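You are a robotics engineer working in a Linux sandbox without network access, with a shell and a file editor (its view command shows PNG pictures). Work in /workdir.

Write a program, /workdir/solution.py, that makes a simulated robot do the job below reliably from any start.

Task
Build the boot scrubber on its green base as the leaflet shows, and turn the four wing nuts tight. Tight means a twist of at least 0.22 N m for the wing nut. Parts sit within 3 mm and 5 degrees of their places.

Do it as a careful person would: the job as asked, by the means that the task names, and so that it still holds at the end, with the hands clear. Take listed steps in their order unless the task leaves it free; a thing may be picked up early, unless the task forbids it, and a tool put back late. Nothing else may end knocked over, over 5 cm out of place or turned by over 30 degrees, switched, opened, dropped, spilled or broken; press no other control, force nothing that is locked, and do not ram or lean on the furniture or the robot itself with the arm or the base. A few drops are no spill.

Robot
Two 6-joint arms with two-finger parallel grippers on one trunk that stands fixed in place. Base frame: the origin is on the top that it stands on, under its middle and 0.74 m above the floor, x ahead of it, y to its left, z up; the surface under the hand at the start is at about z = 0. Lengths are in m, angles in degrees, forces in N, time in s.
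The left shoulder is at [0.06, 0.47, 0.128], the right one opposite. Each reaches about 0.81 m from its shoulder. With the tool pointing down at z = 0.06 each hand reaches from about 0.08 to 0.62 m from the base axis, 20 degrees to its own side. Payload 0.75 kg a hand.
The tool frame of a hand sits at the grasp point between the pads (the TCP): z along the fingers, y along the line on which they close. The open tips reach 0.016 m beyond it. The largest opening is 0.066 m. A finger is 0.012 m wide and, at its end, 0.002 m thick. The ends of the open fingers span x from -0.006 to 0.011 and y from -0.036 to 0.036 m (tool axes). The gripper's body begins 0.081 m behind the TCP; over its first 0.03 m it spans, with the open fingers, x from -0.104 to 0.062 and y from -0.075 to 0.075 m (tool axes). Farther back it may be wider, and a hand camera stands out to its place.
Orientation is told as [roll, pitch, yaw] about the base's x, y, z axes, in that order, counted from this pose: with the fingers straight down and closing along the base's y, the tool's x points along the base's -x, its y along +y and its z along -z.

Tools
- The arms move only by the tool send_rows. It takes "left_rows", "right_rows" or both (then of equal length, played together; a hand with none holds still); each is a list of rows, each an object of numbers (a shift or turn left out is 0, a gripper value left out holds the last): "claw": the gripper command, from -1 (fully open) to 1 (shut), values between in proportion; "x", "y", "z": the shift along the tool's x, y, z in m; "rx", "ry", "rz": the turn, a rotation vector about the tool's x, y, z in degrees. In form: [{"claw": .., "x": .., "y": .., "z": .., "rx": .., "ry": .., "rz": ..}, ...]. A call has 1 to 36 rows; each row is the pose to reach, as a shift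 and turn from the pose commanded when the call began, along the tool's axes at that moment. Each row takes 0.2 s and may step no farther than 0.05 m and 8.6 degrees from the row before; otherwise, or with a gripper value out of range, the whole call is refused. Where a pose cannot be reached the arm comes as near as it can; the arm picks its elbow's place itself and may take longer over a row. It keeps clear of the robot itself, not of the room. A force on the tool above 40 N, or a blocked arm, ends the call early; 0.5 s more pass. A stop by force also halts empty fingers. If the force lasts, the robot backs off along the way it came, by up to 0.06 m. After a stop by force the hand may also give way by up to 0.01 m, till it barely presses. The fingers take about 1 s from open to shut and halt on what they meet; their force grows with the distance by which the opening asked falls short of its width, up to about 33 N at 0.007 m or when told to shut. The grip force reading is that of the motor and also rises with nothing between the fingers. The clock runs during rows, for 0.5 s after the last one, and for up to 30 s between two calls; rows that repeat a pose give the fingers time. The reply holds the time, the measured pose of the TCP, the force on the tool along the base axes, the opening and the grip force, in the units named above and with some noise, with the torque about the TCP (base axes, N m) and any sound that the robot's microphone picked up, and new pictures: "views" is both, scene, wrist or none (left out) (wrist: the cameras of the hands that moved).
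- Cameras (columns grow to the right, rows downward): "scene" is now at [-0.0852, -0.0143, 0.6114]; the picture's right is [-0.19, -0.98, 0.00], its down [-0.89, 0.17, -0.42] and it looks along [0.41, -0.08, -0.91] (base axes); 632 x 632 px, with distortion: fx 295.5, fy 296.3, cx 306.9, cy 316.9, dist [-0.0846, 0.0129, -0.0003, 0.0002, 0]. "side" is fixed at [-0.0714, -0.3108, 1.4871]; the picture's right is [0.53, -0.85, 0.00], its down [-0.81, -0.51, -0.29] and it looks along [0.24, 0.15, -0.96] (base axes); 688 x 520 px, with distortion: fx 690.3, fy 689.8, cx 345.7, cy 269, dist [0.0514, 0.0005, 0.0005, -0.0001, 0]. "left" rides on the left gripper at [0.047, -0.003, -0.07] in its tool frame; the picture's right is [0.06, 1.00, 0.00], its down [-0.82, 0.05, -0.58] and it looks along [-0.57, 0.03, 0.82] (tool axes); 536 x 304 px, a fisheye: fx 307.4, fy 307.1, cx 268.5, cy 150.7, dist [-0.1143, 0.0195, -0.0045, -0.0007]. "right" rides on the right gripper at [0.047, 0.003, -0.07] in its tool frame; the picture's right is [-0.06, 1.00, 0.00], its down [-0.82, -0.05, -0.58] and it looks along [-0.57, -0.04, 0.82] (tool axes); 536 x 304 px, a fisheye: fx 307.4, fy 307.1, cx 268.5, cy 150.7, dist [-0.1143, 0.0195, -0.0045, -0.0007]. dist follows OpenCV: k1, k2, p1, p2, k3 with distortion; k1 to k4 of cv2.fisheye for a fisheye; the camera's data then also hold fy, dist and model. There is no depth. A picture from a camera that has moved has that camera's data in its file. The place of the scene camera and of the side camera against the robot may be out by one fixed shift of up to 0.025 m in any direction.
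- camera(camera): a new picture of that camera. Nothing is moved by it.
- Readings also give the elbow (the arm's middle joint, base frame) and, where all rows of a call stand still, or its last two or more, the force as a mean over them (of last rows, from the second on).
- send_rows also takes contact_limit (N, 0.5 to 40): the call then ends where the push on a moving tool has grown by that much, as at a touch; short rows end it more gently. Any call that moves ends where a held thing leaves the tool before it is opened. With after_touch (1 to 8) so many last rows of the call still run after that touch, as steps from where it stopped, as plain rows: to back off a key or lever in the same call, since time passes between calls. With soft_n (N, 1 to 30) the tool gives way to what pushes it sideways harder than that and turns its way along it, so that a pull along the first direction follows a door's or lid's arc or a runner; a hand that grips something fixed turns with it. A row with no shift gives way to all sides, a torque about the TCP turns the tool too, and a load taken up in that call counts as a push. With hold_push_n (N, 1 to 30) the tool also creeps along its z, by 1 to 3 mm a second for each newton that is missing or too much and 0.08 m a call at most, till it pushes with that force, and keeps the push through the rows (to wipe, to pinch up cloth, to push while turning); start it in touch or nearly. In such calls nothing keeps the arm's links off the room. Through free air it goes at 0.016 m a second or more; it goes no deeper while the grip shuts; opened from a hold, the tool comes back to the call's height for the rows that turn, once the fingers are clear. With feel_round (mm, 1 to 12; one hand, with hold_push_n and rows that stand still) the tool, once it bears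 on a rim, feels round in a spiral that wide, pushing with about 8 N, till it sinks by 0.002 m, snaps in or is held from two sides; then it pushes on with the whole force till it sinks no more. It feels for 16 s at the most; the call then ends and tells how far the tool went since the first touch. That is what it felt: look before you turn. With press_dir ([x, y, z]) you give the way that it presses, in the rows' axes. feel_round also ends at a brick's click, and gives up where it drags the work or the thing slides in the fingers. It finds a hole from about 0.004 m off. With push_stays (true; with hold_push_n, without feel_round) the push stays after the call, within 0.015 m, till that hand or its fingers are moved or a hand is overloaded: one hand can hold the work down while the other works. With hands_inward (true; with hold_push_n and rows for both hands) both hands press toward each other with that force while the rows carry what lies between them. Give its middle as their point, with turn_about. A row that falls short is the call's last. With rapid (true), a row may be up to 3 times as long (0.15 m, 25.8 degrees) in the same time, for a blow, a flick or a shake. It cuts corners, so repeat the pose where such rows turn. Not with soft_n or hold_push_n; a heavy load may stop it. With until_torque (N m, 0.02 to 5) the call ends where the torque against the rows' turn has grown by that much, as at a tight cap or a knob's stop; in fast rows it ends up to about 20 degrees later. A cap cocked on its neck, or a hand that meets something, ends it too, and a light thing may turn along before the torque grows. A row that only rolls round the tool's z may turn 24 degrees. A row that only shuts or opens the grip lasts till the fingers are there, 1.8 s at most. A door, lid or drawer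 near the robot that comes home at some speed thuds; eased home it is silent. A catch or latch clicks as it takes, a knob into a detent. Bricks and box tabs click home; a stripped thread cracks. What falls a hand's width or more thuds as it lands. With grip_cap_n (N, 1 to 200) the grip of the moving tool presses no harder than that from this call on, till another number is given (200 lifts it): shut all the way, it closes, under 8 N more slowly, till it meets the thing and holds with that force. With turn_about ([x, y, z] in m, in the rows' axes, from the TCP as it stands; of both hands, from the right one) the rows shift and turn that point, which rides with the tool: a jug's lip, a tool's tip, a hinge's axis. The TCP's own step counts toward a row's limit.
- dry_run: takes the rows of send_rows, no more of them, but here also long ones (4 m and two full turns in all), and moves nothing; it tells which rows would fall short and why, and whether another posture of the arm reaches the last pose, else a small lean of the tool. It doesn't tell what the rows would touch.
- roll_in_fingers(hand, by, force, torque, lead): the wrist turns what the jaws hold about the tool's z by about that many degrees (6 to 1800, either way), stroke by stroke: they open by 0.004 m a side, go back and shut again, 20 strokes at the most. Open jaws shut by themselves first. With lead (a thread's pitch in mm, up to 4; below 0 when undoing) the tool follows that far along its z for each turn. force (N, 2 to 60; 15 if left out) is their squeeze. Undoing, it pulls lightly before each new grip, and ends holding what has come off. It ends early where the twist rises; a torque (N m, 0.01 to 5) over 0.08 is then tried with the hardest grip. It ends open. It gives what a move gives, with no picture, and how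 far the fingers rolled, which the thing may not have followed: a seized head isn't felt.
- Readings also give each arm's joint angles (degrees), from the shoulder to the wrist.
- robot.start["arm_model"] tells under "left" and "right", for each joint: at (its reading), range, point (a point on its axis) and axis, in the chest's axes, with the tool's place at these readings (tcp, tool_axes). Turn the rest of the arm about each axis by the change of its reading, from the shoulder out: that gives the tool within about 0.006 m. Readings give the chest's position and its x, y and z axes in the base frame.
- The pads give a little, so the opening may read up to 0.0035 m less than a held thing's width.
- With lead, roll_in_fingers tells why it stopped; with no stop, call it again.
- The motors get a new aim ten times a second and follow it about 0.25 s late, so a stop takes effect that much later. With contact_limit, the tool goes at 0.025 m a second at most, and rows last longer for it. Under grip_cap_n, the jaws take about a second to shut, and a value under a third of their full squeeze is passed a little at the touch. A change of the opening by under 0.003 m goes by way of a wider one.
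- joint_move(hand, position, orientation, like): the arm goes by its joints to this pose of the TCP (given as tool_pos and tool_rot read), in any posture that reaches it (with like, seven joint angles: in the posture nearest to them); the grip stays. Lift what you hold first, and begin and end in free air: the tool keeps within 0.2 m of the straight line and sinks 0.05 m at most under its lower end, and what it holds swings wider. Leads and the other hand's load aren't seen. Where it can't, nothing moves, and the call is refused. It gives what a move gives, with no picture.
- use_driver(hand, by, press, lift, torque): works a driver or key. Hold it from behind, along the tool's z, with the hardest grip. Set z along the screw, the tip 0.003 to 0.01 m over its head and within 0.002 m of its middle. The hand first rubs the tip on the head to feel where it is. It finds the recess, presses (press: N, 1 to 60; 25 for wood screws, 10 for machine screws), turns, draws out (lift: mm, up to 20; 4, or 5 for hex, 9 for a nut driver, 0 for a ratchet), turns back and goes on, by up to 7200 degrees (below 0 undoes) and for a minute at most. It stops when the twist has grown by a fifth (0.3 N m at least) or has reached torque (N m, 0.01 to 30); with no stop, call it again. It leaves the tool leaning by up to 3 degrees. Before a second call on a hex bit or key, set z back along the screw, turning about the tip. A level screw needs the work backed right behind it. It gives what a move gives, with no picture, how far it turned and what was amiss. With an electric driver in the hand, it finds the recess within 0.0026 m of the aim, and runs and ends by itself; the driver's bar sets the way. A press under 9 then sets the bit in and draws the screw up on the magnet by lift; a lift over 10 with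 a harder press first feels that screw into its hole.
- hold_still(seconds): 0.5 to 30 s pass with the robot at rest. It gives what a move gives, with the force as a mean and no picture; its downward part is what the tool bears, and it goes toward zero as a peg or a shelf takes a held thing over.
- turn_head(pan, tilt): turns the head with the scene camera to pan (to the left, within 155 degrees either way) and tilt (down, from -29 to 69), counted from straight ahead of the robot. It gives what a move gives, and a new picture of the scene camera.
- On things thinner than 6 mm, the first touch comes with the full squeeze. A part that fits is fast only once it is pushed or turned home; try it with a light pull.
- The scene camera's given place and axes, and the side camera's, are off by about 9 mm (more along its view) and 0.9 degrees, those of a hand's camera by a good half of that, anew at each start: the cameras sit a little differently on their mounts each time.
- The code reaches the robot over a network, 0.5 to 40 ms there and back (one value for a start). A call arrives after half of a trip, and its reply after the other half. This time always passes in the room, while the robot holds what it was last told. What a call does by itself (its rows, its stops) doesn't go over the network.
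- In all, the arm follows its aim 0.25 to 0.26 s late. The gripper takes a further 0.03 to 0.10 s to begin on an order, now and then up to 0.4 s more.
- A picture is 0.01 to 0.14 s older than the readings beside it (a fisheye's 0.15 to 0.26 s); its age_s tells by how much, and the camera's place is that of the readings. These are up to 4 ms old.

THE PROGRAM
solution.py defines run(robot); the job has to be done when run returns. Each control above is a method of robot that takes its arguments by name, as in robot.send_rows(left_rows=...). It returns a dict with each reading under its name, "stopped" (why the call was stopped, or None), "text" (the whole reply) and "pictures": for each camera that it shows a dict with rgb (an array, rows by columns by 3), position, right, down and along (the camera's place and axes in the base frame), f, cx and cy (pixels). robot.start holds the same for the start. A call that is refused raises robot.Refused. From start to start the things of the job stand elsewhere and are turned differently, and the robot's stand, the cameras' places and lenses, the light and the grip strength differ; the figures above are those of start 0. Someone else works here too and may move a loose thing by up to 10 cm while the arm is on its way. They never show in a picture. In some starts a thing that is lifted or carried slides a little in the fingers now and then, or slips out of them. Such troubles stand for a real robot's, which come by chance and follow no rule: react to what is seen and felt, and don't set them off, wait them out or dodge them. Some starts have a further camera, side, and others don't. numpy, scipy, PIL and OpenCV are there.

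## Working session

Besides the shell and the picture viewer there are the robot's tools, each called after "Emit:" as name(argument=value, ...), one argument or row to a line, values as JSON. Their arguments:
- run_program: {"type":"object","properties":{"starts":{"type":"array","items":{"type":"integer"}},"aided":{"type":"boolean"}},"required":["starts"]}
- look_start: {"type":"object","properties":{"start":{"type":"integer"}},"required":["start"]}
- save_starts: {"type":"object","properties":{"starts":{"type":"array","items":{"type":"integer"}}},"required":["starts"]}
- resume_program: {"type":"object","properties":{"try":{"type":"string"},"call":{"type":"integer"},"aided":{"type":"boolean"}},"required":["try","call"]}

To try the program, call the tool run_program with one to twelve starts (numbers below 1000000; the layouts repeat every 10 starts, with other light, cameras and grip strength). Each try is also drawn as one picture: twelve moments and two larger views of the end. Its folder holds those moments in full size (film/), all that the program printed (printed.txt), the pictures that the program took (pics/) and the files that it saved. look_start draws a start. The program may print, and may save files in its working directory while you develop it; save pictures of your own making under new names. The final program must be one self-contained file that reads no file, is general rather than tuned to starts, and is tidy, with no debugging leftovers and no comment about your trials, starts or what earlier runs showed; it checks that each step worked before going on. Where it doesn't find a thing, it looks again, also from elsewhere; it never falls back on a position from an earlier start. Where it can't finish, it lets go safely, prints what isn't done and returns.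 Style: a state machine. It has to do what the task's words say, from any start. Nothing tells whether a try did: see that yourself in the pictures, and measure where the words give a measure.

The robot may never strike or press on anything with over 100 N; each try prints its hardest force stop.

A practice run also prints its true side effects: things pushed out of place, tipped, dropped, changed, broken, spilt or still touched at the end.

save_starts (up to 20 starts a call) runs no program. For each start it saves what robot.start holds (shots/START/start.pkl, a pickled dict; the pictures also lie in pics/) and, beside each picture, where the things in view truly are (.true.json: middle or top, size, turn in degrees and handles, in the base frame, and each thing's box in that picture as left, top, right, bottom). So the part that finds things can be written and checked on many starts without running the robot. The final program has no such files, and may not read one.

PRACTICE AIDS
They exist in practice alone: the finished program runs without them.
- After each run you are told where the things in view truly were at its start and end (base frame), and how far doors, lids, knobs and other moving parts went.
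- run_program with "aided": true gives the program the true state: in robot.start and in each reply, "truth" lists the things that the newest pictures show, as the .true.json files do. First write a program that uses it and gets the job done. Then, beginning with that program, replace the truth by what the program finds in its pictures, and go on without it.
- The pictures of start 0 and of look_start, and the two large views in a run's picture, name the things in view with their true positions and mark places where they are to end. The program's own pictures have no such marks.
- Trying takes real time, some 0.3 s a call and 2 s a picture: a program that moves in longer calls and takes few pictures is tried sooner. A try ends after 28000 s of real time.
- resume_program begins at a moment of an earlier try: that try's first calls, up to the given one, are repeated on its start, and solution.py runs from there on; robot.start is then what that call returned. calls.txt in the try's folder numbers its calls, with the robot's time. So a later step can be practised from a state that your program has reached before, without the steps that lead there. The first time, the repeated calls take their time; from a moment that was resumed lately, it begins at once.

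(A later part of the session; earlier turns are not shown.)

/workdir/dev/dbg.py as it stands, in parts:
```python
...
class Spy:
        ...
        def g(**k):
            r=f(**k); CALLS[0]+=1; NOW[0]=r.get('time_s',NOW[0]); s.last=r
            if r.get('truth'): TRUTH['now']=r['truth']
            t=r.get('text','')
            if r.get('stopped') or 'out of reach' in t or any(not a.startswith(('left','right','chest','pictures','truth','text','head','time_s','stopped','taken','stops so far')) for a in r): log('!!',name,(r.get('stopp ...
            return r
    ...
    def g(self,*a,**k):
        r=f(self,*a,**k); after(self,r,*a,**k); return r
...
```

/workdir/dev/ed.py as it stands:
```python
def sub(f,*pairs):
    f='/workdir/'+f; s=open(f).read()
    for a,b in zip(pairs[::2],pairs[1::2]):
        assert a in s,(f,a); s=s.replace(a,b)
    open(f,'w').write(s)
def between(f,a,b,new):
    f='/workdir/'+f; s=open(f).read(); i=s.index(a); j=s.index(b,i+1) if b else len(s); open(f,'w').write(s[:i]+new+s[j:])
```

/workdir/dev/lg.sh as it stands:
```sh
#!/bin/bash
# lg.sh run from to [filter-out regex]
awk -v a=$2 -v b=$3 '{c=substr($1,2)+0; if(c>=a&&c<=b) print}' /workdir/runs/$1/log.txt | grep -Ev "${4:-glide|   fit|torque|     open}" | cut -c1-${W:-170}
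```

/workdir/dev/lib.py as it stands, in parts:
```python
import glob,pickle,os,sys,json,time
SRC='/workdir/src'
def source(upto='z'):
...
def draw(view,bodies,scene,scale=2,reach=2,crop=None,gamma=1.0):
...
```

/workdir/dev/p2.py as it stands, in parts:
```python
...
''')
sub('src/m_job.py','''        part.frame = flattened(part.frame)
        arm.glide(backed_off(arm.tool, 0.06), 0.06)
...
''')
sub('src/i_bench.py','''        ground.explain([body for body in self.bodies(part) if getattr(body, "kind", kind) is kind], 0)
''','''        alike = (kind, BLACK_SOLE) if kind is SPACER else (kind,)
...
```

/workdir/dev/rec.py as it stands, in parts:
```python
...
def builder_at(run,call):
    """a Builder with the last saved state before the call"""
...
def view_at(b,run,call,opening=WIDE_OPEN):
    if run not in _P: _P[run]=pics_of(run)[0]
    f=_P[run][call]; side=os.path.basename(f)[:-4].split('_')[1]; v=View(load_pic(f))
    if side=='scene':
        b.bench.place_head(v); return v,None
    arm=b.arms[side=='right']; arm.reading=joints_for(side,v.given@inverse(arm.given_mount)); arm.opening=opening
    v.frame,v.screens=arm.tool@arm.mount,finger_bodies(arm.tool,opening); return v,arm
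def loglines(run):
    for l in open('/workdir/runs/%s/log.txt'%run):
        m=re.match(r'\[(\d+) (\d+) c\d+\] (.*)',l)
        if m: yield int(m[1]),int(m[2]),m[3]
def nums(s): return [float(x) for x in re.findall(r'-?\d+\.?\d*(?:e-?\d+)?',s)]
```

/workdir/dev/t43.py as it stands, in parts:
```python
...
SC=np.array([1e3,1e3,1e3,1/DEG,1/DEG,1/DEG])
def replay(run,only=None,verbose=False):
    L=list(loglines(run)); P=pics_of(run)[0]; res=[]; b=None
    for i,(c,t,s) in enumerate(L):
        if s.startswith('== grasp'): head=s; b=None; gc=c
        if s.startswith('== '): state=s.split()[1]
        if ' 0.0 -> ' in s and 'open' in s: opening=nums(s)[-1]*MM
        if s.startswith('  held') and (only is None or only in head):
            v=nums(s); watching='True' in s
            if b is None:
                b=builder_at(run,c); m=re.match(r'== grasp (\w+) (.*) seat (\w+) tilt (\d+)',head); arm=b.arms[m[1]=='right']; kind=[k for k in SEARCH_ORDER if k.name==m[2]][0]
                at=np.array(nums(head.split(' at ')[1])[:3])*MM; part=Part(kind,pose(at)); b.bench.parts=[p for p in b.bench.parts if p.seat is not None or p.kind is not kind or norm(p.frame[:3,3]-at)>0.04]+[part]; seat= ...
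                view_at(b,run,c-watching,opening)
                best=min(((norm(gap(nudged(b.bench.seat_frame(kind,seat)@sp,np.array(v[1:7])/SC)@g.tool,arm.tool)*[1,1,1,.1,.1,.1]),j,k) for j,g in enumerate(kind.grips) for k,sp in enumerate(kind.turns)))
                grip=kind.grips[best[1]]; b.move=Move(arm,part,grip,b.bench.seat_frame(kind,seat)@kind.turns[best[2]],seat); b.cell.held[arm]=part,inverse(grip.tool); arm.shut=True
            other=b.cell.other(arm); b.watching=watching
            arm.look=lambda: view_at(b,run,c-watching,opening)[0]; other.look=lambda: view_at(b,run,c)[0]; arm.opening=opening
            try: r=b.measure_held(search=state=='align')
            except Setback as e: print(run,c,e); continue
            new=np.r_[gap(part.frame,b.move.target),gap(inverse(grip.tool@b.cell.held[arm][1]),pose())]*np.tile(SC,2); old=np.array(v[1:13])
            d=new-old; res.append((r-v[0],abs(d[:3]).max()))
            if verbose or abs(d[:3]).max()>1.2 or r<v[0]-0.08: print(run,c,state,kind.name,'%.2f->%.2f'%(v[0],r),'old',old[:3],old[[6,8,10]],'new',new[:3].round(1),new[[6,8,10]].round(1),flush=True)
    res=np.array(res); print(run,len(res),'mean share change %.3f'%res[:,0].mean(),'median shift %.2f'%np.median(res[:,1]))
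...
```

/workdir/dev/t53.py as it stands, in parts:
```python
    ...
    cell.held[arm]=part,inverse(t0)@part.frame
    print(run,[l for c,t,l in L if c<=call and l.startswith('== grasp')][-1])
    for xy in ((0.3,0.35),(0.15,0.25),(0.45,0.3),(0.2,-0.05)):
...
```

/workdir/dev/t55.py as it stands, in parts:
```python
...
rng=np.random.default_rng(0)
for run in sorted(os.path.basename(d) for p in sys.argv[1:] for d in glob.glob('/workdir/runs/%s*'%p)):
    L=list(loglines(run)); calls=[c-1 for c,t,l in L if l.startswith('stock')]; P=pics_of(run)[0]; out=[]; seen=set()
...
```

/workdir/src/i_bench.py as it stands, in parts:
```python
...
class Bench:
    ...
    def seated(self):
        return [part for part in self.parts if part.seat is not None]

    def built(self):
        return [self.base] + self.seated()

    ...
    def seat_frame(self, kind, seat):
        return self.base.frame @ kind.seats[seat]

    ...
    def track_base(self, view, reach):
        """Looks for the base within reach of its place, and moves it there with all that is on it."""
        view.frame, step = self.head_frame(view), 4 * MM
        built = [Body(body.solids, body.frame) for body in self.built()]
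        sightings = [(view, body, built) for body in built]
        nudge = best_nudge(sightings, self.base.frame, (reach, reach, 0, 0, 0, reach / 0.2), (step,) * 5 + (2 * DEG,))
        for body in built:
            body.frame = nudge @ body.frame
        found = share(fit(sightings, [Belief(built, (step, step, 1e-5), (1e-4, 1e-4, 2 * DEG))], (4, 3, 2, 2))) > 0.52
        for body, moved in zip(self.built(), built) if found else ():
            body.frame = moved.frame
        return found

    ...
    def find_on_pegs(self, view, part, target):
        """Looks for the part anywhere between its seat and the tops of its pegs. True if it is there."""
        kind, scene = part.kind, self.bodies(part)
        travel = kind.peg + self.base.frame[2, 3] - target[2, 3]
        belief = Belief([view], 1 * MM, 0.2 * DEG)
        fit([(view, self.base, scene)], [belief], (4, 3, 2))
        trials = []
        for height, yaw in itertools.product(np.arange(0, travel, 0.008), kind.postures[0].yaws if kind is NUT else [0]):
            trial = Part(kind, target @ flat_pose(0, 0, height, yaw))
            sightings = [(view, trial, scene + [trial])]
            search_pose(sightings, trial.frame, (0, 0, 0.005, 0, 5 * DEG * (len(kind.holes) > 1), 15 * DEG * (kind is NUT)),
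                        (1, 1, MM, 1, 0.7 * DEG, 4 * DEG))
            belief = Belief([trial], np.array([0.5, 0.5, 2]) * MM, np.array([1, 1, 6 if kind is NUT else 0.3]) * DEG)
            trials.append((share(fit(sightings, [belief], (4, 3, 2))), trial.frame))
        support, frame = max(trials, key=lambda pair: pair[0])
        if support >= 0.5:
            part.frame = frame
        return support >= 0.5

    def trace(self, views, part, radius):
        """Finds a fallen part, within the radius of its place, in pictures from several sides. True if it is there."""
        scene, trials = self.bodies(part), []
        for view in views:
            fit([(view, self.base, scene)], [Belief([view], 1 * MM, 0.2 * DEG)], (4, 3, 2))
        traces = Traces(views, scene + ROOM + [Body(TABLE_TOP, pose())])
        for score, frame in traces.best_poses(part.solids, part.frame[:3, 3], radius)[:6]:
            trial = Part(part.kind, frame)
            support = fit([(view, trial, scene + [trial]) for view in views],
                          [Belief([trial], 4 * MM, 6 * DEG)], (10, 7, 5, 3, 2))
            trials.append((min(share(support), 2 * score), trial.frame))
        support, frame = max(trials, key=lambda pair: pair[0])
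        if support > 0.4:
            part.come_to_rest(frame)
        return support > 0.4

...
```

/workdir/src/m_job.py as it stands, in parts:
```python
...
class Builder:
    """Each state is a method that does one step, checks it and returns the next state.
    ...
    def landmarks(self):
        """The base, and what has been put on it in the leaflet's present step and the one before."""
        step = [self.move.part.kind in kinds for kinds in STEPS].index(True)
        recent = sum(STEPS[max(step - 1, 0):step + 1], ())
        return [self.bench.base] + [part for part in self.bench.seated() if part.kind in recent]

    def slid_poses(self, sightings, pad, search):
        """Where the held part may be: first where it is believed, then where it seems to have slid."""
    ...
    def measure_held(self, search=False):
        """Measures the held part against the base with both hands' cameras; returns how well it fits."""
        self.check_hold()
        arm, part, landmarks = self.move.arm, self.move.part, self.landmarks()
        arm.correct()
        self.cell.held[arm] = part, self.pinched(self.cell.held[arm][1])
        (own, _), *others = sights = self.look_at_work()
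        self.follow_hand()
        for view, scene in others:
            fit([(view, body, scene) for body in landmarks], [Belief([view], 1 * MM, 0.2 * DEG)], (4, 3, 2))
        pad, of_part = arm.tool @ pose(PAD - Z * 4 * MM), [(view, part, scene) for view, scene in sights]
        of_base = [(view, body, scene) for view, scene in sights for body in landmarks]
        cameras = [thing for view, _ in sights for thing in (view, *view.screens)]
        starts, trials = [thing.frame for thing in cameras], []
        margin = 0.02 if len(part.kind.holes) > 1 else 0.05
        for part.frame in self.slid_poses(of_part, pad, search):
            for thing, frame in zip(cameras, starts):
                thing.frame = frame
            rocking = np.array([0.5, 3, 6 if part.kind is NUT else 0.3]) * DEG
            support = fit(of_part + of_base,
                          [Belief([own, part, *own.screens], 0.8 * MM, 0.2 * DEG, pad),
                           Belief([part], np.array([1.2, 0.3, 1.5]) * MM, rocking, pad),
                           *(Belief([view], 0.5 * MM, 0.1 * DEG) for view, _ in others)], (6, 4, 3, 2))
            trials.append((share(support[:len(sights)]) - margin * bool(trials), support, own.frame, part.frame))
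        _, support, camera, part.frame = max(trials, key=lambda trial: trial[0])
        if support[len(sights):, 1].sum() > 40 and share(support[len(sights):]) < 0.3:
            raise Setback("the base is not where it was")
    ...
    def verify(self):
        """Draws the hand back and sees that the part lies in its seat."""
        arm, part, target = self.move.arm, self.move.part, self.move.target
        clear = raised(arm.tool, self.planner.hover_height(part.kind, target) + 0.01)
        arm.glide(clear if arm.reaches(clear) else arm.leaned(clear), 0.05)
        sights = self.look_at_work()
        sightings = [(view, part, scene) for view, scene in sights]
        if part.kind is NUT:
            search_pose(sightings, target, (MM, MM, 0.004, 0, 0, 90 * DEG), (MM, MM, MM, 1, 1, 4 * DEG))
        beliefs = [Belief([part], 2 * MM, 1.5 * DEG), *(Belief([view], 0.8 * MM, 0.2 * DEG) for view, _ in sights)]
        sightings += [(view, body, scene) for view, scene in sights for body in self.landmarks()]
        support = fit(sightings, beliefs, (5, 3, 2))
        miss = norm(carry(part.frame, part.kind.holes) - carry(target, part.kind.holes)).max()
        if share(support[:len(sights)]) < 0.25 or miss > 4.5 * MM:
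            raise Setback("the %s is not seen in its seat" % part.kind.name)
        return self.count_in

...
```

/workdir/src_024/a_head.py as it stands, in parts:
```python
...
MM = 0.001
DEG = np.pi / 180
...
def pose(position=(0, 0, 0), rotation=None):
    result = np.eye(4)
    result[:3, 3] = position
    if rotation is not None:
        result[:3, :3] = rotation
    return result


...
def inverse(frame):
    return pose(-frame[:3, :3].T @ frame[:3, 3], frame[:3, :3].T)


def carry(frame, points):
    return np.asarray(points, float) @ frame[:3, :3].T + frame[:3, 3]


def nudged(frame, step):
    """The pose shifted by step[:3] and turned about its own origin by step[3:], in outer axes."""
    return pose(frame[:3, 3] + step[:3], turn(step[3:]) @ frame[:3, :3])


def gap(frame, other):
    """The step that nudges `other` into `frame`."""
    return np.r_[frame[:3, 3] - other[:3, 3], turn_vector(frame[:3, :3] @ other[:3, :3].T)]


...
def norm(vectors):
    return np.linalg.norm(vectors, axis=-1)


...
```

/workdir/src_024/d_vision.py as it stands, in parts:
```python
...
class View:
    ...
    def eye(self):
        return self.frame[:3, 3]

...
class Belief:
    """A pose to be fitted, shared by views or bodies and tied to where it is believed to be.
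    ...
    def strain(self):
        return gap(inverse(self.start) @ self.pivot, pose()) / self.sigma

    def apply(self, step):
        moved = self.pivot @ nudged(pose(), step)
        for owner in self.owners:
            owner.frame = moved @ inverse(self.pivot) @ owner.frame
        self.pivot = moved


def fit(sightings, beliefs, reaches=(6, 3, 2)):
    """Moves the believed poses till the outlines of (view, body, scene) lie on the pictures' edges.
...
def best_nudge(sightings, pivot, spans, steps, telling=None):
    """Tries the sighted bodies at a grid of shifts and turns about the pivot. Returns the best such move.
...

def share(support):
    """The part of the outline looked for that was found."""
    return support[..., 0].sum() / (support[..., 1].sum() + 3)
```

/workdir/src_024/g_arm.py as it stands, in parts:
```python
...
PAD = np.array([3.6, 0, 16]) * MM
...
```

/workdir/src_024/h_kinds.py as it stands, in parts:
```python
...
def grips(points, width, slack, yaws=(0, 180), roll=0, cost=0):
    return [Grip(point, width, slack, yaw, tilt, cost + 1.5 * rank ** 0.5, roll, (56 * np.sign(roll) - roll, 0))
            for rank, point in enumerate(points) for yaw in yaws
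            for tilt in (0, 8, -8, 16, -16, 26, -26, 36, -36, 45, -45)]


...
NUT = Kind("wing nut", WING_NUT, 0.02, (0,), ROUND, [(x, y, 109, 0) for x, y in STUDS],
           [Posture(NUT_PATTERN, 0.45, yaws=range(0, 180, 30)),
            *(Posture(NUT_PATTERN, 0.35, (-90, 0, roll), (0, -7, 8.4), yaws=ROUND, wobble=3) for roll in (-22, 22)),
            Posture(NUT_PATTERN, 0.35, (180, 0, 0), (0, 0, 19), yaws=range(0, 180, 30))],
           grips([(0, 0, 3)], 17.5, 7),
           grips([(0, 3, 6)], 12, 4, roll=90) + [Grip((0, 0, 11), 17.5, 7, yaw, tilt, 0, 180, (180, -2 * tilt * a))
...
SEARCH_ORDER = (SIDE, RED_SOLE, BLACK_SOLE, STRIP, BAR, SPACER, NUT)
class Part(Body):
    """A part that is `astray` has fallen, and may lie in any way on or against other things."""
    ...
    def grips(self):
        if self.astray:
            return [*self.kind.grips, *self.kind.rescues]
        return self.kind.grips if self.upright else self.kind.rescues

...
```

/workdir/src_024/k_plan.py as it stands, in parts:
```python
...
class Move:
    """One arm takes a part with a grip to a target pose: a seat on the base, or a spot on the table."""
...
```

View /workdir/v/a.jpg

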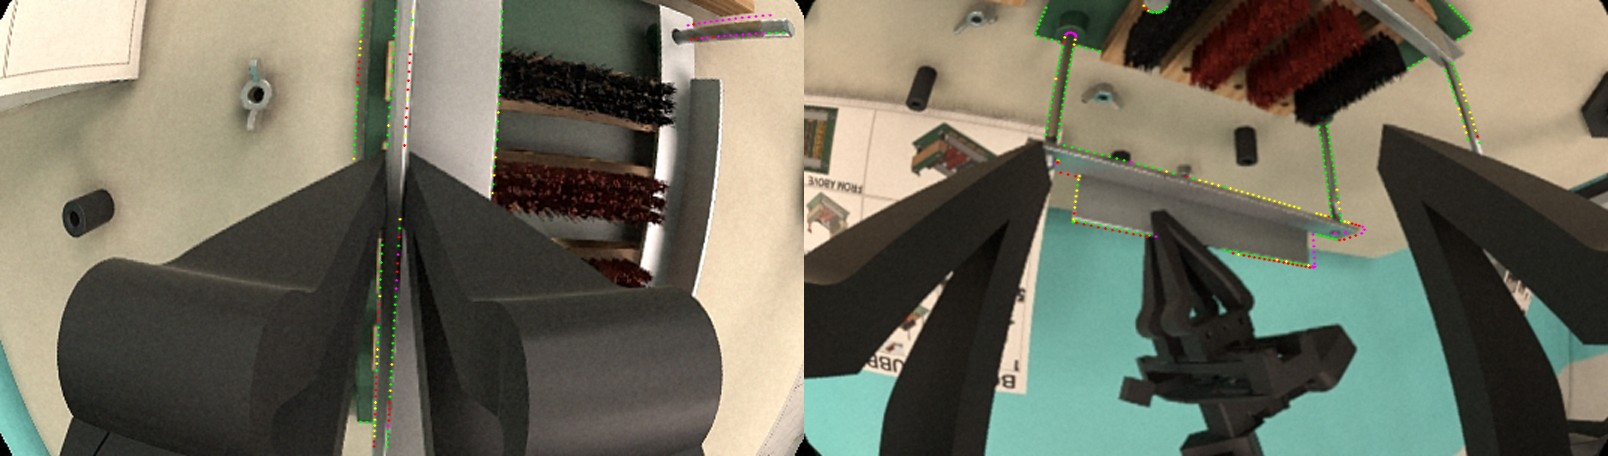

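```bash
cd /workdir/dev; python3 - <<'E'
s=open('t43.py').read()
s=s.replace("            d=new-old;","""            if c in SHOW:
                ims=[]
                for v,sc in LAST[0]: ims.append(draw(v,[part]+b.landmarks(),sc,scale=2))
                cv2.imwrite('/workdir/v/m%d.jpg'%c,np.vstack(ims))
            d=new-old;""")
s=s.replace("def replay(","""SHOW=[int(x) for x in os.environ.get('SHOW','').split()]; LAST=[0]
_l=Builder.look_at_work
def _law(b): LAST[0]=_l(b); return LAST[0]
Builder.look_at_work=_law
def replay(""")
open('t43.py','w').write(s)
E
SHOW="835 512" python3 t43.py scraper 024_start64 | tail -1
```

```text
024_start64 504 align scraper bar 0.87->0.85 old [  0.7   0.4 110. ] [-3.4 -0.7 -3.3] new [  1.    4.6 109.6] [ 0.5 -1.6 -3.2]Traceback (most recent call last):
  File "/workdir/dev/t43.py", line 35, in <module>
    for run in sys.argv[2:]: replay(run,None if sys.argv[1]=='all' else sys.argv[1])
                             ~~~~~~^^^^^^^^^^^^^^^^^^^^^^^^^^^^^^^^^^^^^^^^^^^^^^^^^
  File "/workdir/dev/t43.py", line 32, in replay
    d=new-old; res.append((r-v[0],abs(d[:3]).max()))
                             ~^^^
TypeError: 'View' object is not subscriptable
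```

View /workdir/v/m835.jpg

```text
The path /workdir/v/m835.jpg does not exist. Please provide a valid path.
```

```bash
cd /workdir/dev; sed -i 's/for v,sc in LAST\[0\]: ims.append(draw(v,/for w,sc in LAST[0]: ims.append(draw(w,/' t43.py; SHOW="835 512" python3 t43.py scraper 024_start64 | tail -1
```

```text
024_start64 181 mean share change -0.001 median shift 0.46
```

View /workdir/v/m835.jpg

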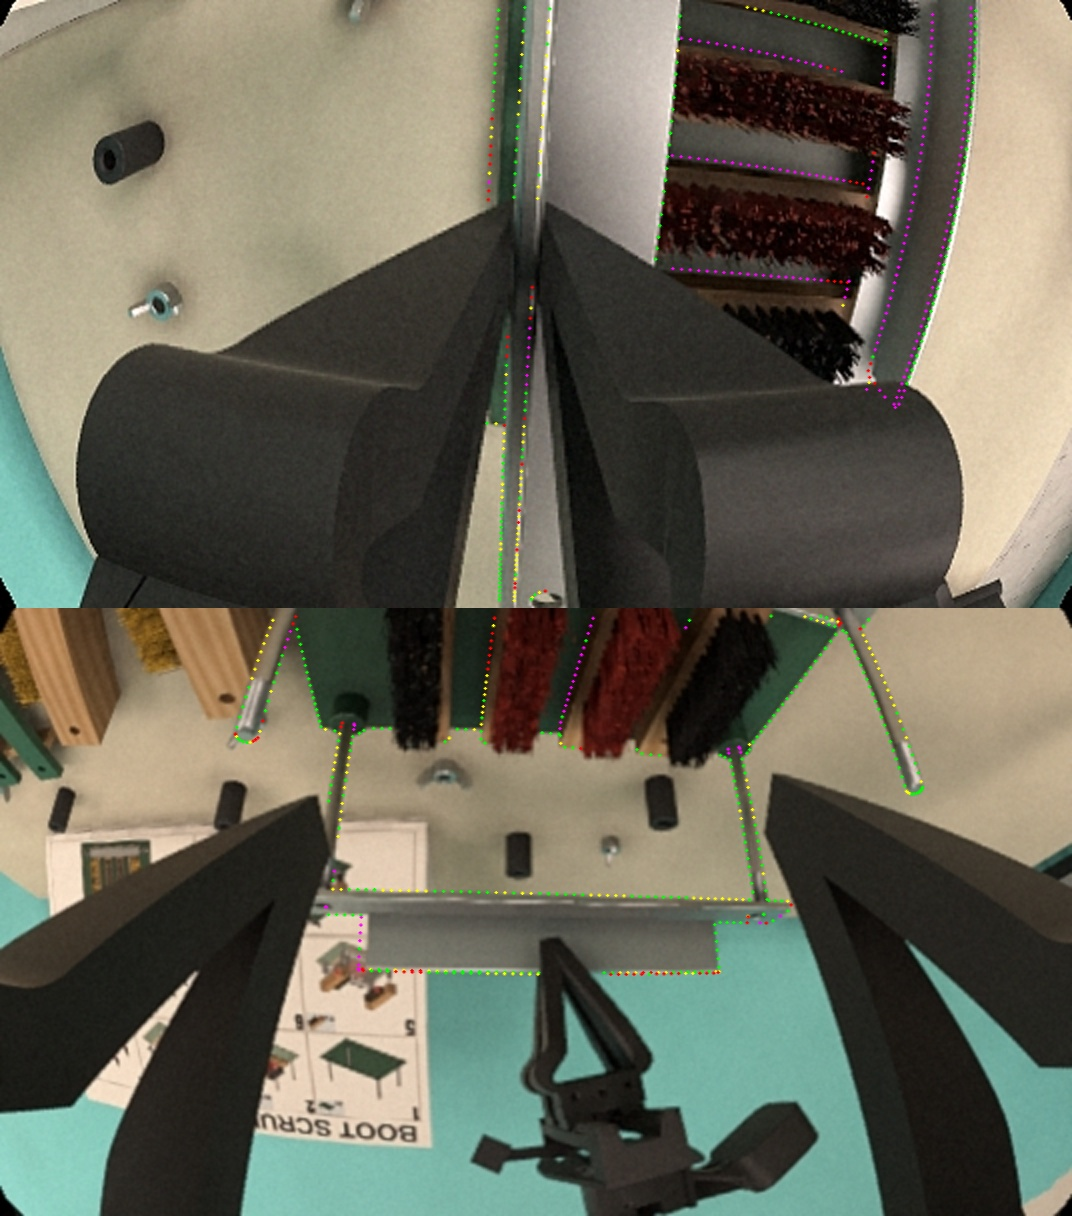

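```bash
cd /workdir/dev; cp -r ../src /tmp/src_lm; python3 - <<'E'
from ed import *
sub('src/d_vision.py','''def share(support):''','''def register(view, landmarks, scene, riders=()):
    """Fits a hand's camera, and what rides with it, to things of known place; also from the best spot nearby."""
    sightings, things = [(view, body, scene) for body in landmarks], [view, *view.screens, *riders]
    starts, trials = [thing.frame for thing in things], []
    shift = -best_nudge(sightings, pose(), (6 * MM, 6 * MM, 4 * MM, 0, 0, 0), (MM,) * 6)[:3, 3]
    for margin, step in [(0, np.zeros(6))] + [(0.04, np.r_[shift, 0, 0, 0])] * int(norm(shift) > 1.5 * MM):
        place(things, starts)
        belief = Belief(things, 1 * MM, 0.2 * DEG)
        belief.apply(step)
        trials.append((share(fit(sightings, [belief], (4, 3, 2))) - margin, [thing.frame for thing in things]))
    place(things, max(trials, key=lambda trial: trial[0])[1])


def place(things, frames):
    for thing, frame in zip(things, frames):
        thing.frame = frame


def share(support):''')
sub('src/m_job.py','''        for view, scene in others:
            fit([(view, body, scene) for body in landmarks], [Belief([view], 1 * MM, 0.2 * DEG)], (4, 3, 2))
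        pad, of_part = arm.tool @ pose(PAD - Z * 4 * MM), [(view, part, scene) for view, scene in sights]
''','''        for view, scene in sights:
            register(view, landmarks, scene, [part] * (view is own))
        pad = own.frame @ inverse(arm.mount) @ pose(PAD - Z * 4 * MM)
        of_part = [(view, part, scene) for view, scene in sights]
''','''            for thing, frame in zip(cameras, starts):
                thing.frame = frame
''','''            place(cameras, starts)
''','''        sightings = [(view, part, scene) for view, scene in sights]
        if part.kind is NUT:
''','''        for view, scene in sights:
            register(view, self.landmarks(), scene)
        sightings = [(view, part, scene) for view, scene in sights]
        if part.kind is NUT:
''')
sub('src/i_bench.py','''        belief = Belief([view], 1 * MM, 0.2 * DEG)
        fit([(view, self.base, scene)], [belief], (4, 3, 2))
        trials = []
''','''        register(view, self.built(), scene)
        trials = []
''','''            fit([(view, self.base, scene)], [Belief([view], 1 * MM, 0.2 * DEG)], (4, 3, 2))
        traces''','''            register(view, self.built(), scene)
        traces''',
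'''        for body, moved in zip(self.built(), built) if found else ():
            body.frame = moved.frame
''','''        if found:
            place(self.built(), [body.frame for body in built])
''')
E
sed -i "s#^SRC='/workdir/src'#SRC=os.environ.get('SRC','/workdir/src')#" lib.py
cat > t56.py <<'E'
# replay measure_held only when the part is on its pegs; base perturbed by PERT mm
from rec import *
SC=np.array([1e3,1e3,1e3,1/DEG,1/DEG,1/DEG]); PERT=float(sys.argv[1]); rng=np.random.default_rng(1)
RES={}
def replay(run):
    L=list(loglines(run)); b=None
    for i,(c,t,s) in enumerate(L):
        if s.startswith('== grasp'): head=s; b=None
        if s.startswith('== '): state=s.split()[1]
        if ' 0.0 -> ' in s and 'open' in s: opening=nums(s)[-1]*MM
        if s.startswith('  held') and 'on_pegs True' in L[i+1][2] and b is None:
            v=nums(s); watching='True' in s
            b=builder_at(run,c); m=re.match(r'== grasp (\w+) (.*) seat (\w+) tilt (\d+)',head); arm=b.arms[m[1]=='right']; kind=[k for k in SEARCH_ORDER if k.name==m[2]][0]
            at=np.array(nums(head.split(' at ')[1])[:3])*MM; part=Part(kind,pose(at)); b.bench.parts=[p for p in b.bench.parts if p.seat is not None or p.kind is not kind or norm(p.frame[:3,3]-at)>0.04]+[part]; seat=int(m[3])
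            view_at(b,run,c-watching,opening)
            best=min(((norm(gap(nudged(b.bench.seat_frame(kind,seat)@sp,np.array(v[1:7])/SC)@g.tool,arm.tool)*[1,1,1,.1,.1,.1]),j,k) for j,g in enumerate(kind.grips) for k,sp in enumerate(kind.turns)))
            a=rng.uniform(0,7); sh=pose(PERT*MM*np.array([np.cos(a),np.sin(a),0]))
            for body in [b.bench.base]+b.bench.seated(): body.frame=sh@body.frame
            grip=kind.grips[best[1]]; b.move=Move(arm,part,grip,b.bench.seat_frame(kind,seat)@kind.turns[best[2]],seat)
            b.cell.held[arm]=part,inverse(grip.tool) if kind is NUT and False else inverse(grip.tool)@np.eye(4); arm.shut=True
            step=np.array(v[7:13])/SC; b.cell.held[arm]=part,inverse(grip.tool)@inverse(nudged(pose(),step))
            other=b.cell.other(arm); b.watching=watching
            arm.look=lambda: view_at(b,run,c-watching,opening)[0]; other.look=lambda: view_at(b,run,c)[0]; arm.opening=opening
            t0=time.time()
            try: r=b.measure_held(search=True)
            except Setback as e: print(run,c,e); continue
            miss=norm((carry(part.frame,kind.holes)-carry(b.move.target,kind.holes))[:,:2]).max()*1e3
            RES.setdefault(kind.name.split()[-2],[]).append((miss,r,time.time()-t0))
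            if miss>2.5: print('   ',run,c,kind.name,'%.1f %.2f'%(miss,r),flush=True)
for run in sorted(os.path.basename(d) for p in sys.argv[2:] for d in glob.glob('/workdir/runs/%s*'%p)): replay(run)
for k,v in RES.items():
    v=np.array(v); print(k,len(v),'miss median %.2f 90%% %.2f max %.2f  >2: %d share %.2f t %.1f'%(np.median(v[:,0]),np.percentile(v[:,0],90),v[:,0].max(),(v[:,0]>2).sum(),v[:,1].mean(),v[:,2].mean()))
E
(for p in 0 4; do echo old $p; SRC=/workdir/src_024 python3 t56.py $p 022 | grep -v '^   '; done > /tmp/a.txt 2>&1 &  for p in 0; do echo new $p; python3 t56.py $p 022; done > /tmp/b.txt 2>&1; wait); cat /tmp/a.txt /tmp/b.txt | cut -c1-200
```

```text
old 0
Traceback (most recent call last):
  File "/workdir/dev/t56.py", line 30, in <module>
    for run in sorted(os.path.basename(d) for p in sys.argv[2:] for d in glob.glob('/workdir/runs/%s*'%p)): replay(run)
                                                                                                            ~~~~~~^^^^^
  File "/workdir/dev/t56.py", line 13, in replay
    b=builder_at(run,c); m=re.match(r'== grasp (\w+) (.*) seat (\w+) tilt (\d+)',head); arm=b.arms[m[1]=='right']; kind=[k for k in SEARCH_ORDER if k.name==m[2]][0]
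  File "/workdir/dev/rec.py", line 19, in builder_at
    p=Part([k for k in SEARCH_ORDER if k.name==n][0],f); p.seat=seat; B.parts.append(p); p.solids=SPUN_NUT if seat is not None and p.kind is NUT else p.solids
                                                                                                  ^^^^^^^^
NameError: name 'SPUN_NUT' is not defined
old 4
Traceback (most recent call last):
  File "/workdir/dev/t56.py", line 30, in <module>
    for run in sorted(os.path.basename(d) for p in sys.argv[2:] for d in glob.glob('/workdir/runs/%s*'%p)): replay(run)
                                                                                                            ~~~~~~^^^^^
  File "/workdir/dev/t56.py", line 13, in replay
    b=builder_at(run,c); m=re.match(r'== grasp (\w+) (.*) seat (\w+) tilt (\d+)',head); arm=b.arms[m[1]=='right']; kind=[k for k in SEARCH_ORDER if k.name==m[2]][0]
  File "/workdir/dev/rec.py", line 19, in builder_at
    p=Part([k for k in SEARCH_ORDER if k.name==n][0],f); p.seat=seat; B.parts.append(p); p.solids=SPUN_NUT if seat is not None and p.kind is NUT else p.solids
                                                                                                  ^^^^^^^^
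NameError: name 'SPUN_NUT' is not defined
022_start51 356 the base is not where it was
new 0
    022_start52 352 scraper bar 3.4 0.73
    022_start54 955 side brush 3.2 0.84
    022_start59 1030 wing nut 2.7 0.59
sole 36 miss median 0.65 90% 1.34 max 2.10  >2: 1 share 0.90 t 0.6
scraper 15 miss median 1.29 90% 2.14 max 3.41  >2: 3 share 0.66 t 1.1
spacer 28 miss median 0.63 90% 1.15 max 2.00  >2: 0 share 0.72 t 0.7
side 14 miss median 0.76 90% 1.73 max 3.18  >2: 1 share 0.87 t 0.6
cover 13 miss median 1.03 90% 1.42 max 1.63  >2: 0 share 0.91 t 0.6
wing 22 miss median 0.93 90% 1.63 max 2.69  >2: 2 share 0.62 t 0.8
```

```bash
cd /workdir/dev; sed -i "s/p.solids=SPUN_NUT if seat is not None and p.kind is NUT else p.solids/p.solids=globals().get('SPUN_NUT',p.solids) if seat is not None and p.kind is NUT else p.solids/" rec.py
(for p in 0 4; do echo old $p; SRC=/workdir/src_024 python3 t56.py $p 022 | grep -v '^   '; done > /tmp/a.txt 2>&1 &  for p in 4; do echo new $p; python3 t56.py $p 022; done > /tmp/b.txt 2>&1; wait); cat /tmp/a.txt /tmp/b.txt | cut -c1-200;  W=170 ./lg.sh 022_start51 340 358 glide | head -30
```

```text
old 0
sole 36 miss median 0.76 90% 1.33 max 3.33  >2: 1 share 0.90 t 0.3
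scraper 15 miss median 1.21 90% 1.92 max 1.97  >2: 0 share 0.66 t 0.5
spacer 28 miss median 0.71 90% 1.04 max 1.46  >2: 0 share 0.73 t 0.2
side 14 miss median 0.68 90% 1.47 max 1.75  >2: 0 share 0.87 t 0.4
cover 13 miss median 0.87 90% 1.26 max 1.33  >2: 0 share 0.90 t 0.4
wing 22 miss median 1.16 90% 2.08 max 2.60  >2: 3 share 0.63 t 0.7
old 4
022_start51 356 the base is not where it was
022_start54 903 the base is not where it was
022_start54 997 the base is not where it was
022_start56 623 the base is not where it was
022_start56 758 the base is not where it was
sole 36 miss median 2.18 90% 4.28 max 6.11  >2: 21 share 0.87 t 0.4
scraper 15 miss median 2.67 90% 5.58 max 6.10  >2: 11 share 0.66 t 0.6
spacer 27 miss median 1.81 90% 5.15 max 8.19  >2: 12 share 0.68 t 0.3
side 12 miss median 2.24 90% 4.16 max 5.18  >2: 7 share 0.85 t 0.5
cover 11 miss median 3.29 90% 4.65 max 4.73  >2: 7 share 0.90 t 0.6
wing 22 miss median 3.88 90% 5.54 max 6.45  >2: 18 share 0.62 t 0.9
new 4
    022_start51 77 black sole brush 5.4 0.76
    022_start51 490 side brush 4.7 0.69
    022_start51 821 wing nut 4.6 0.60
    022_start51 1035 wing nut 4.9 0.65
    022_start52 352 scraper bar 2.6 0.78
    022_start52 685 cover strip 3.7 0.79
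    022_start52 926 wing nut 5.6 0.61
    022_start53 152 black sole brush 5.8 0.86
    022_start53 186 red sole brush 5.8 0.80
    022_start53 331 spacer tube 2.6 0.62
    022_start53 378 spacer tube 3.2 0.82
    022_start53 468 spacer tube 3.4 0.59
    022_start53 544 side brush 3.4 0.81
    022_start53 587 cover strip 4.4 0.90
    022_start53 649 cover strip 4.0 0.97
    022_start53 694 wing nut 4.2 0.63
    022_start54 132 red sole brush 5.4 0.82
    022_start54 171 red sole brush 3.9 0.79
    022_start54 268 red sole brush 3.1 0.89
    022_start54 955 side brush 3.6 0.89
022_start54 997 the base is not where it was
    022_start55 157 black sole brush 3.1 0.85
    022_start55 188 red sole brush 3.7 0.69
    022_start55 268 scraper bar 5.2 0.69
    022_start55 592 cover strip 3.1 0.79
    022_start55 880 wing nut 4.2 0.61
    022_start55 999 wing nut 4.2 0.57
022_start56 758 the base is not where it was
    022_start56 1038 wing nut 2.9 0.67
    022_start56 1155 wing nut 4.6 0.63
    022_start57 112 black sole brush 5.2 0.69
    022_start59 119 black sole brush 2.8 0.71
    022_start59 654 cover strip 3.9 0.90
    022_start59 1030 wing nut 2.8 0.56
sole 36 miss median 1.67 90% 5.30 max 5.82  >2: 13 share 0.87 t 0.8
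scraper 15 miss median 1.78 90% 2.43 max 5.20  >2: 6 share 0.66 t 1.3
spacer 28 miss median 0.96 90% 2.21 max 3.44  >2: 4 share 0.71 t 0.9
side 14 miss median 1.48 90% 3.50 max 4.67  >2: 4 share 0.85 t 0.7
cover 11 miss median 2.44 90% 3.97 max 4.42  >2: 8 share 0.89 t 0.8
wing 22 miss median 2.03 90% 4.61 max 5.63  >2: 11 share 0.61 t 0.9
[340 708 c25] == bring
[344 727 c25]   go_and_see r True
[344 727 c25] == align
[346 727 c25]    fit d346_5_measure_held.jpg 71/74 | 0.2 -0.1 0.3 0.0 0.0 0.0
[346 727 c26]    fit d346_6_measure_held.jpg 62/70 19/21 40/48 71/74 | 0.3 0.2 0.4 -0.0 0.0 0.0 | 0.6 0.1 -0.5 -0.3 0.1 -0.0 | 0.0 0.1 0.0 -0.0 0.0 0.0
[346 727 c26]   held 0.86 True from target [ -1.6   0.4 115.8  -0.8  -2.1  -0. ] in hand [ 0.  -0.2 -1.9 -1.4  1.7  0. ]
[350 730 c26]    fit d350_7_measure_held.jpg 72/74 | 0.2 -0.1 0.2 0.0 0.0 0.0
[350 730 c26]    fit d350_8_measure_held.jpg 61/71 17/21 35/46 72/74 | 0.1 0.2 0.2 0.0 0.0 0.0 | 0.0 0.1 -0.1 -0.4 1.1 -0.0 | 0.0 0.1 0.0 -0.0 0.0 0.0
[350 730 c26]   held 0.82 True from target [  0.8  -0.4 105.5  -0.4  -0.5   0.1] in hand [ 0.  -0.3 -2.  -1.4  1.7  0. ]
[350 730 c26] == insert
[356 737 c26]    fit d356_9_measure_held.jpg 63/69 | 0.2 -0.1 0.2 0.0 0.0 0.0
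[356 737 c26]    fit d356_0_measure_held.jpg 56/71 20/21 26/32 63/69 | 0.3 0.2 0.3 0.0 0.1 0.0 | 0.0 0.1 -0.1 -0.3 0.0 0.0 | 0.0 0.0 0.0 -0.0 0.0 0.0
[356 737 c26]   held 0.79 True from target [ 0.3  0.1 90.  -0.2  0.2 -0.1] in hand [ 0.  -0.2 -2.  -1.4  1.7  0. ]
[356 737 c26]   on_pegs True
[356 737 c26] == lower
```

```bash
cd /workdir/dev; python3 - <<'E'
s=open('t56.py').read()
s=s.replace("            t0=time.time()\n","""            t0=time.time()
            if SHOW and (run[-2:],c) not in SHOW: continue
""")
s=s.replace("except Setback as e: print(run,c,e); continue","except Setback as e: print(run,c,e); r=0")
s=s.replace("            miss=norm(","""            if SHOW: cv2.imwrite('/workdir/v/m%d.jpg'%c,np.hstack([draw(w,[part]+b.landmarks(),sc,scale=1.5) for w,sc in LAST[0]])); print(sh[:3,3]*1e3,gap(part.frame,b.move.target)*SC)
            miss=norm(""")
s=s.replace("RES={}","""RES={}; SHOW=[(x.split(':')[0],int(x.split(':')[1])) for x in os.environ.get('SHOW','').split()]; LAST=[0]
_l=Builder.look_at_work
def _law(b): LAST[0]=_l(b); return LAST[0]
Builder.look_at_work=_law
if SHOW:
    _f=fit
    def fit(s,bs,r):
        o=_f(s,bs,r); print('   fit',sys._getframe(1).f_code.co_name,o.round().tolist(),[(x.strain()*x.sigma*SC).round(1).tolist() for x in bs]); return o
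    _bn=best_nudge
    def best_nudge(*a):
        o=_bn(*a); print('   nudge',sys._getframe(1).f_code.co_name,o[:3,3]*1e3); return o
""")
s=s.replace("rng=np.random.default_rng(1)","pass").replace("a=rng.uniform(0,7)","a=c*1.7")
open('t56.py','w').write(s)
E
SHOW="51:356" python3 t56.py 0 022_start51 | cut -c1-250;  SHOW="52:352" python3 t56.py 0 022_start52 | cut -c1-250; SHOW="54:955" python3 t56.py 0 022_start54 | cut -c1-250; python3 -c "
import cv2,numpy as np
cv2.imwrite('/workdir/v/a.jpg',np.vstack([cv2.imread('/workdir/v/m%d.jpg'%c) for c in (356,352,955)]))"
```

```text
[-0.  0.  0.] [ 0.019  0.078 88.948  0.08   0.474 -0.044]
spacer 1 miss median 0.08 90% 0.08 max 0.08  >2: 0 share 0.79 t 0.9
[0. 0. 0.] [ 0.315  3.366 93.44   0.453 -0.093 -0.122]
    022_start52 352 scraper bar 3.4 0.73
scraper 1 miss median 3.41 90% 3.41 max 3.41  >2: 1 share 0.73 t 1.5
[-0.  0.  0.] [-2.942  0.732 57.816 -0.377 -0.151 -0.416]
    022_start54 955 side brush 3.2 0.84
side 1 miss median 3.18 90% 3.18 max 3.18  >2: 1 share 0.84 t 0.8
```

View /workdir/v/a.jpg

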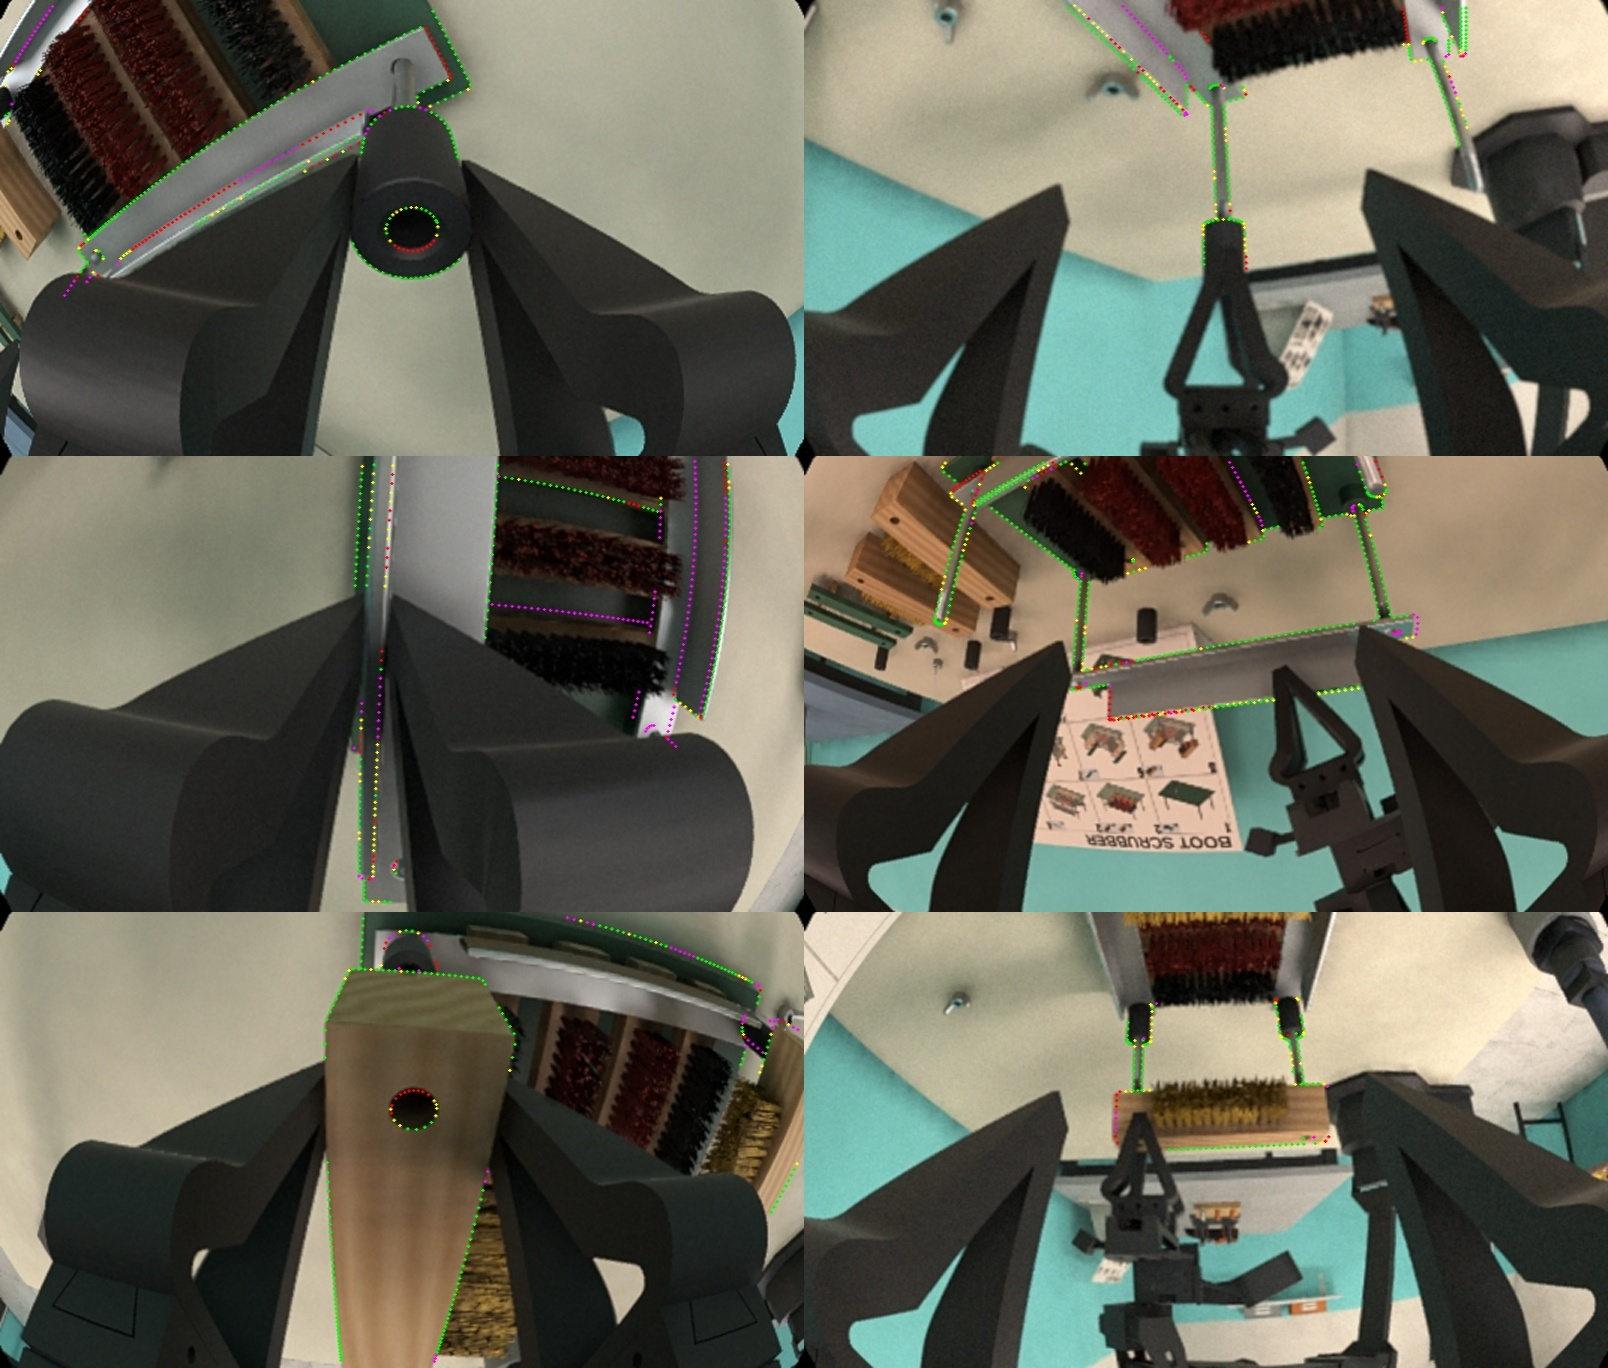

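```bash
cd /workdir/dev; python3 - <<'E'
from ed import *
between('src/d_vision.py','def register(','def place(','''def camera_steps(sightings):
    """Steps from which to fit a hand's camera: none, and one to the best spot nearby if that is another."""
    shift = -best_nudge(sightings, pose(), (6 * MM, 6 * MM, 4 * MM, 0, 0, 0), (MM,) * 6)[:3, 3]
    return [np.zeros(6), np.r_[shift, 0, 0, 0]][:1 + (norm(shift) > 1.5 * MM)]


def register(view, landmarks, scene):
    """Fits a hand's camera to things of known place."""
    sightings, things = [(view, body, scene) for body in landmarks], [view, *view.screens]
    starts, trials = [thing.frame for thing in things], []
    for step in camera_steps(sightings):
        place(things, starts)
        belief = Belief(things, 1 * MM, 0.2 * DEG, pose(view.eye))
        belief.apply(step)
        trials.append((share(fit(sightings, [belief], (4, 3, 2))) - 0.04 * step.any(), [thing.frame for thing in things]))
    place(things, max(trials, key=lambda trial: trial[0])[1])


''')
between('src/m_job.py','''        for view, scene in sights:
            register(view, landmarks, scene, [part]''','        _, support, camera, part.frame','''        for view, scene in others:
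            register(view, landmarks, scene)
        pad, of_part = arm.tool @ pose(PAD - Z * 4 * MM), [(view, part, scene) for view, scene in sights]
        of_base = [(view, body, scene) for view, scene in sights for body in landmarks]
        cameras = [thing for view, _ in sights for thing in (view, *view.screens)]
        starts, trials = [thing.frame for thing in cameras], []
        margin = 0.02 if len(part.kind.holes) > 1 else 0.05
        rocking = np.array([0.5, 3, 6 if part.kind is NUT else 0.3]) * DEG
        steps = camera_steps(of_base[:len(landmarks)]) if search else [np.zeros(6)]
        for (rank, part.frame), step in itertools.product(enumerate(self.slid_poses(of_part, pad, search)), steps):
            place(cameras, starts)
            hand = Belief([own, part, *own.screens], 0.8 * MM, 0.2 * DEG, pad)
            hand.apply(np.r_[step[:3] @ pad[:3, :3], 0, 0, 0])
            support = fit(of_part + of_base, [hand, Belief([part], np.array([1.2, 0.3, 1.5]) * MM, rocking, pad),
                                              *(Belief([view], 0.5 * MM, 0.1 * DEG) for view, _ in others)], (6, 4, 3, 2))
            merit = share(support[:len(sights)]) + share(support[len(sights):]) - margin * bool(rank) - 0.03 * step.any()
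            trials.append((merit, support, own.frame, part.frame))
''')
E
sed -i 's/^if SHOW:$/if SHOW:/' t56.py
(echo new 0; python3 t56.py 0 022 > /tmp/a.txt 2>&1 &  python3 t56.py 4 022 | grep -v '^   ' > /tmp/b.txt 2>&1; wait); cat /tmp/a.txt /tmp/b.txt | cut -c1-200
```

```text
new 0
    022_start59 1030 wing nut 2.6 0.59
sole 36 miss median 0.65 90% 1.30 max 1.95  >2: 0 share 0.90 t 1.0
scraper 15 miss median 1.24 90% 1.94 max 2.06  >2: 2 share 0.67 t 1.8
spacer 28 miss median 0.68 90% 1.13 max 1.86  >2: 0 share 0.73 t 1.0
side 14 miss median 0.82 90% 1.35 max 1.64  >2: 0 share 0.88 t 0.9
cover 13 miss median 0.96 90% 1.32 max 1.76  >2: 0 share 0.90 t 1.0
wing 22 miss median 1.09 90% 1.63 max 2.57  >2: 2 share 0.63 t 1.1
022_start55 592 the base is not where it was
sole 36 miss median 0.82 90% 2.45 max 4.98  >2: 7 share 0.89 t 1.3
scraper 15 miss median 1.63 90% 2.74 max 3.22  >2: 6 share 0.66 t 2.1
spacer 28 miss median 1.08 90% 2.53 max 4.56  >2: 5 share 0.72 t 1.3
side 14 miss median 2.01 90% 3.54 max 3.65  >2: 7 share 0.87 t 1.1
cover 13 miss median 2.45 90% 3.83 max 4.32  >2: 8 share 0.83 t 1.2
wing 22 miss median 0.97 90% 2.34 max 4.53  >2: 5 share 0.62 t 1.3
```

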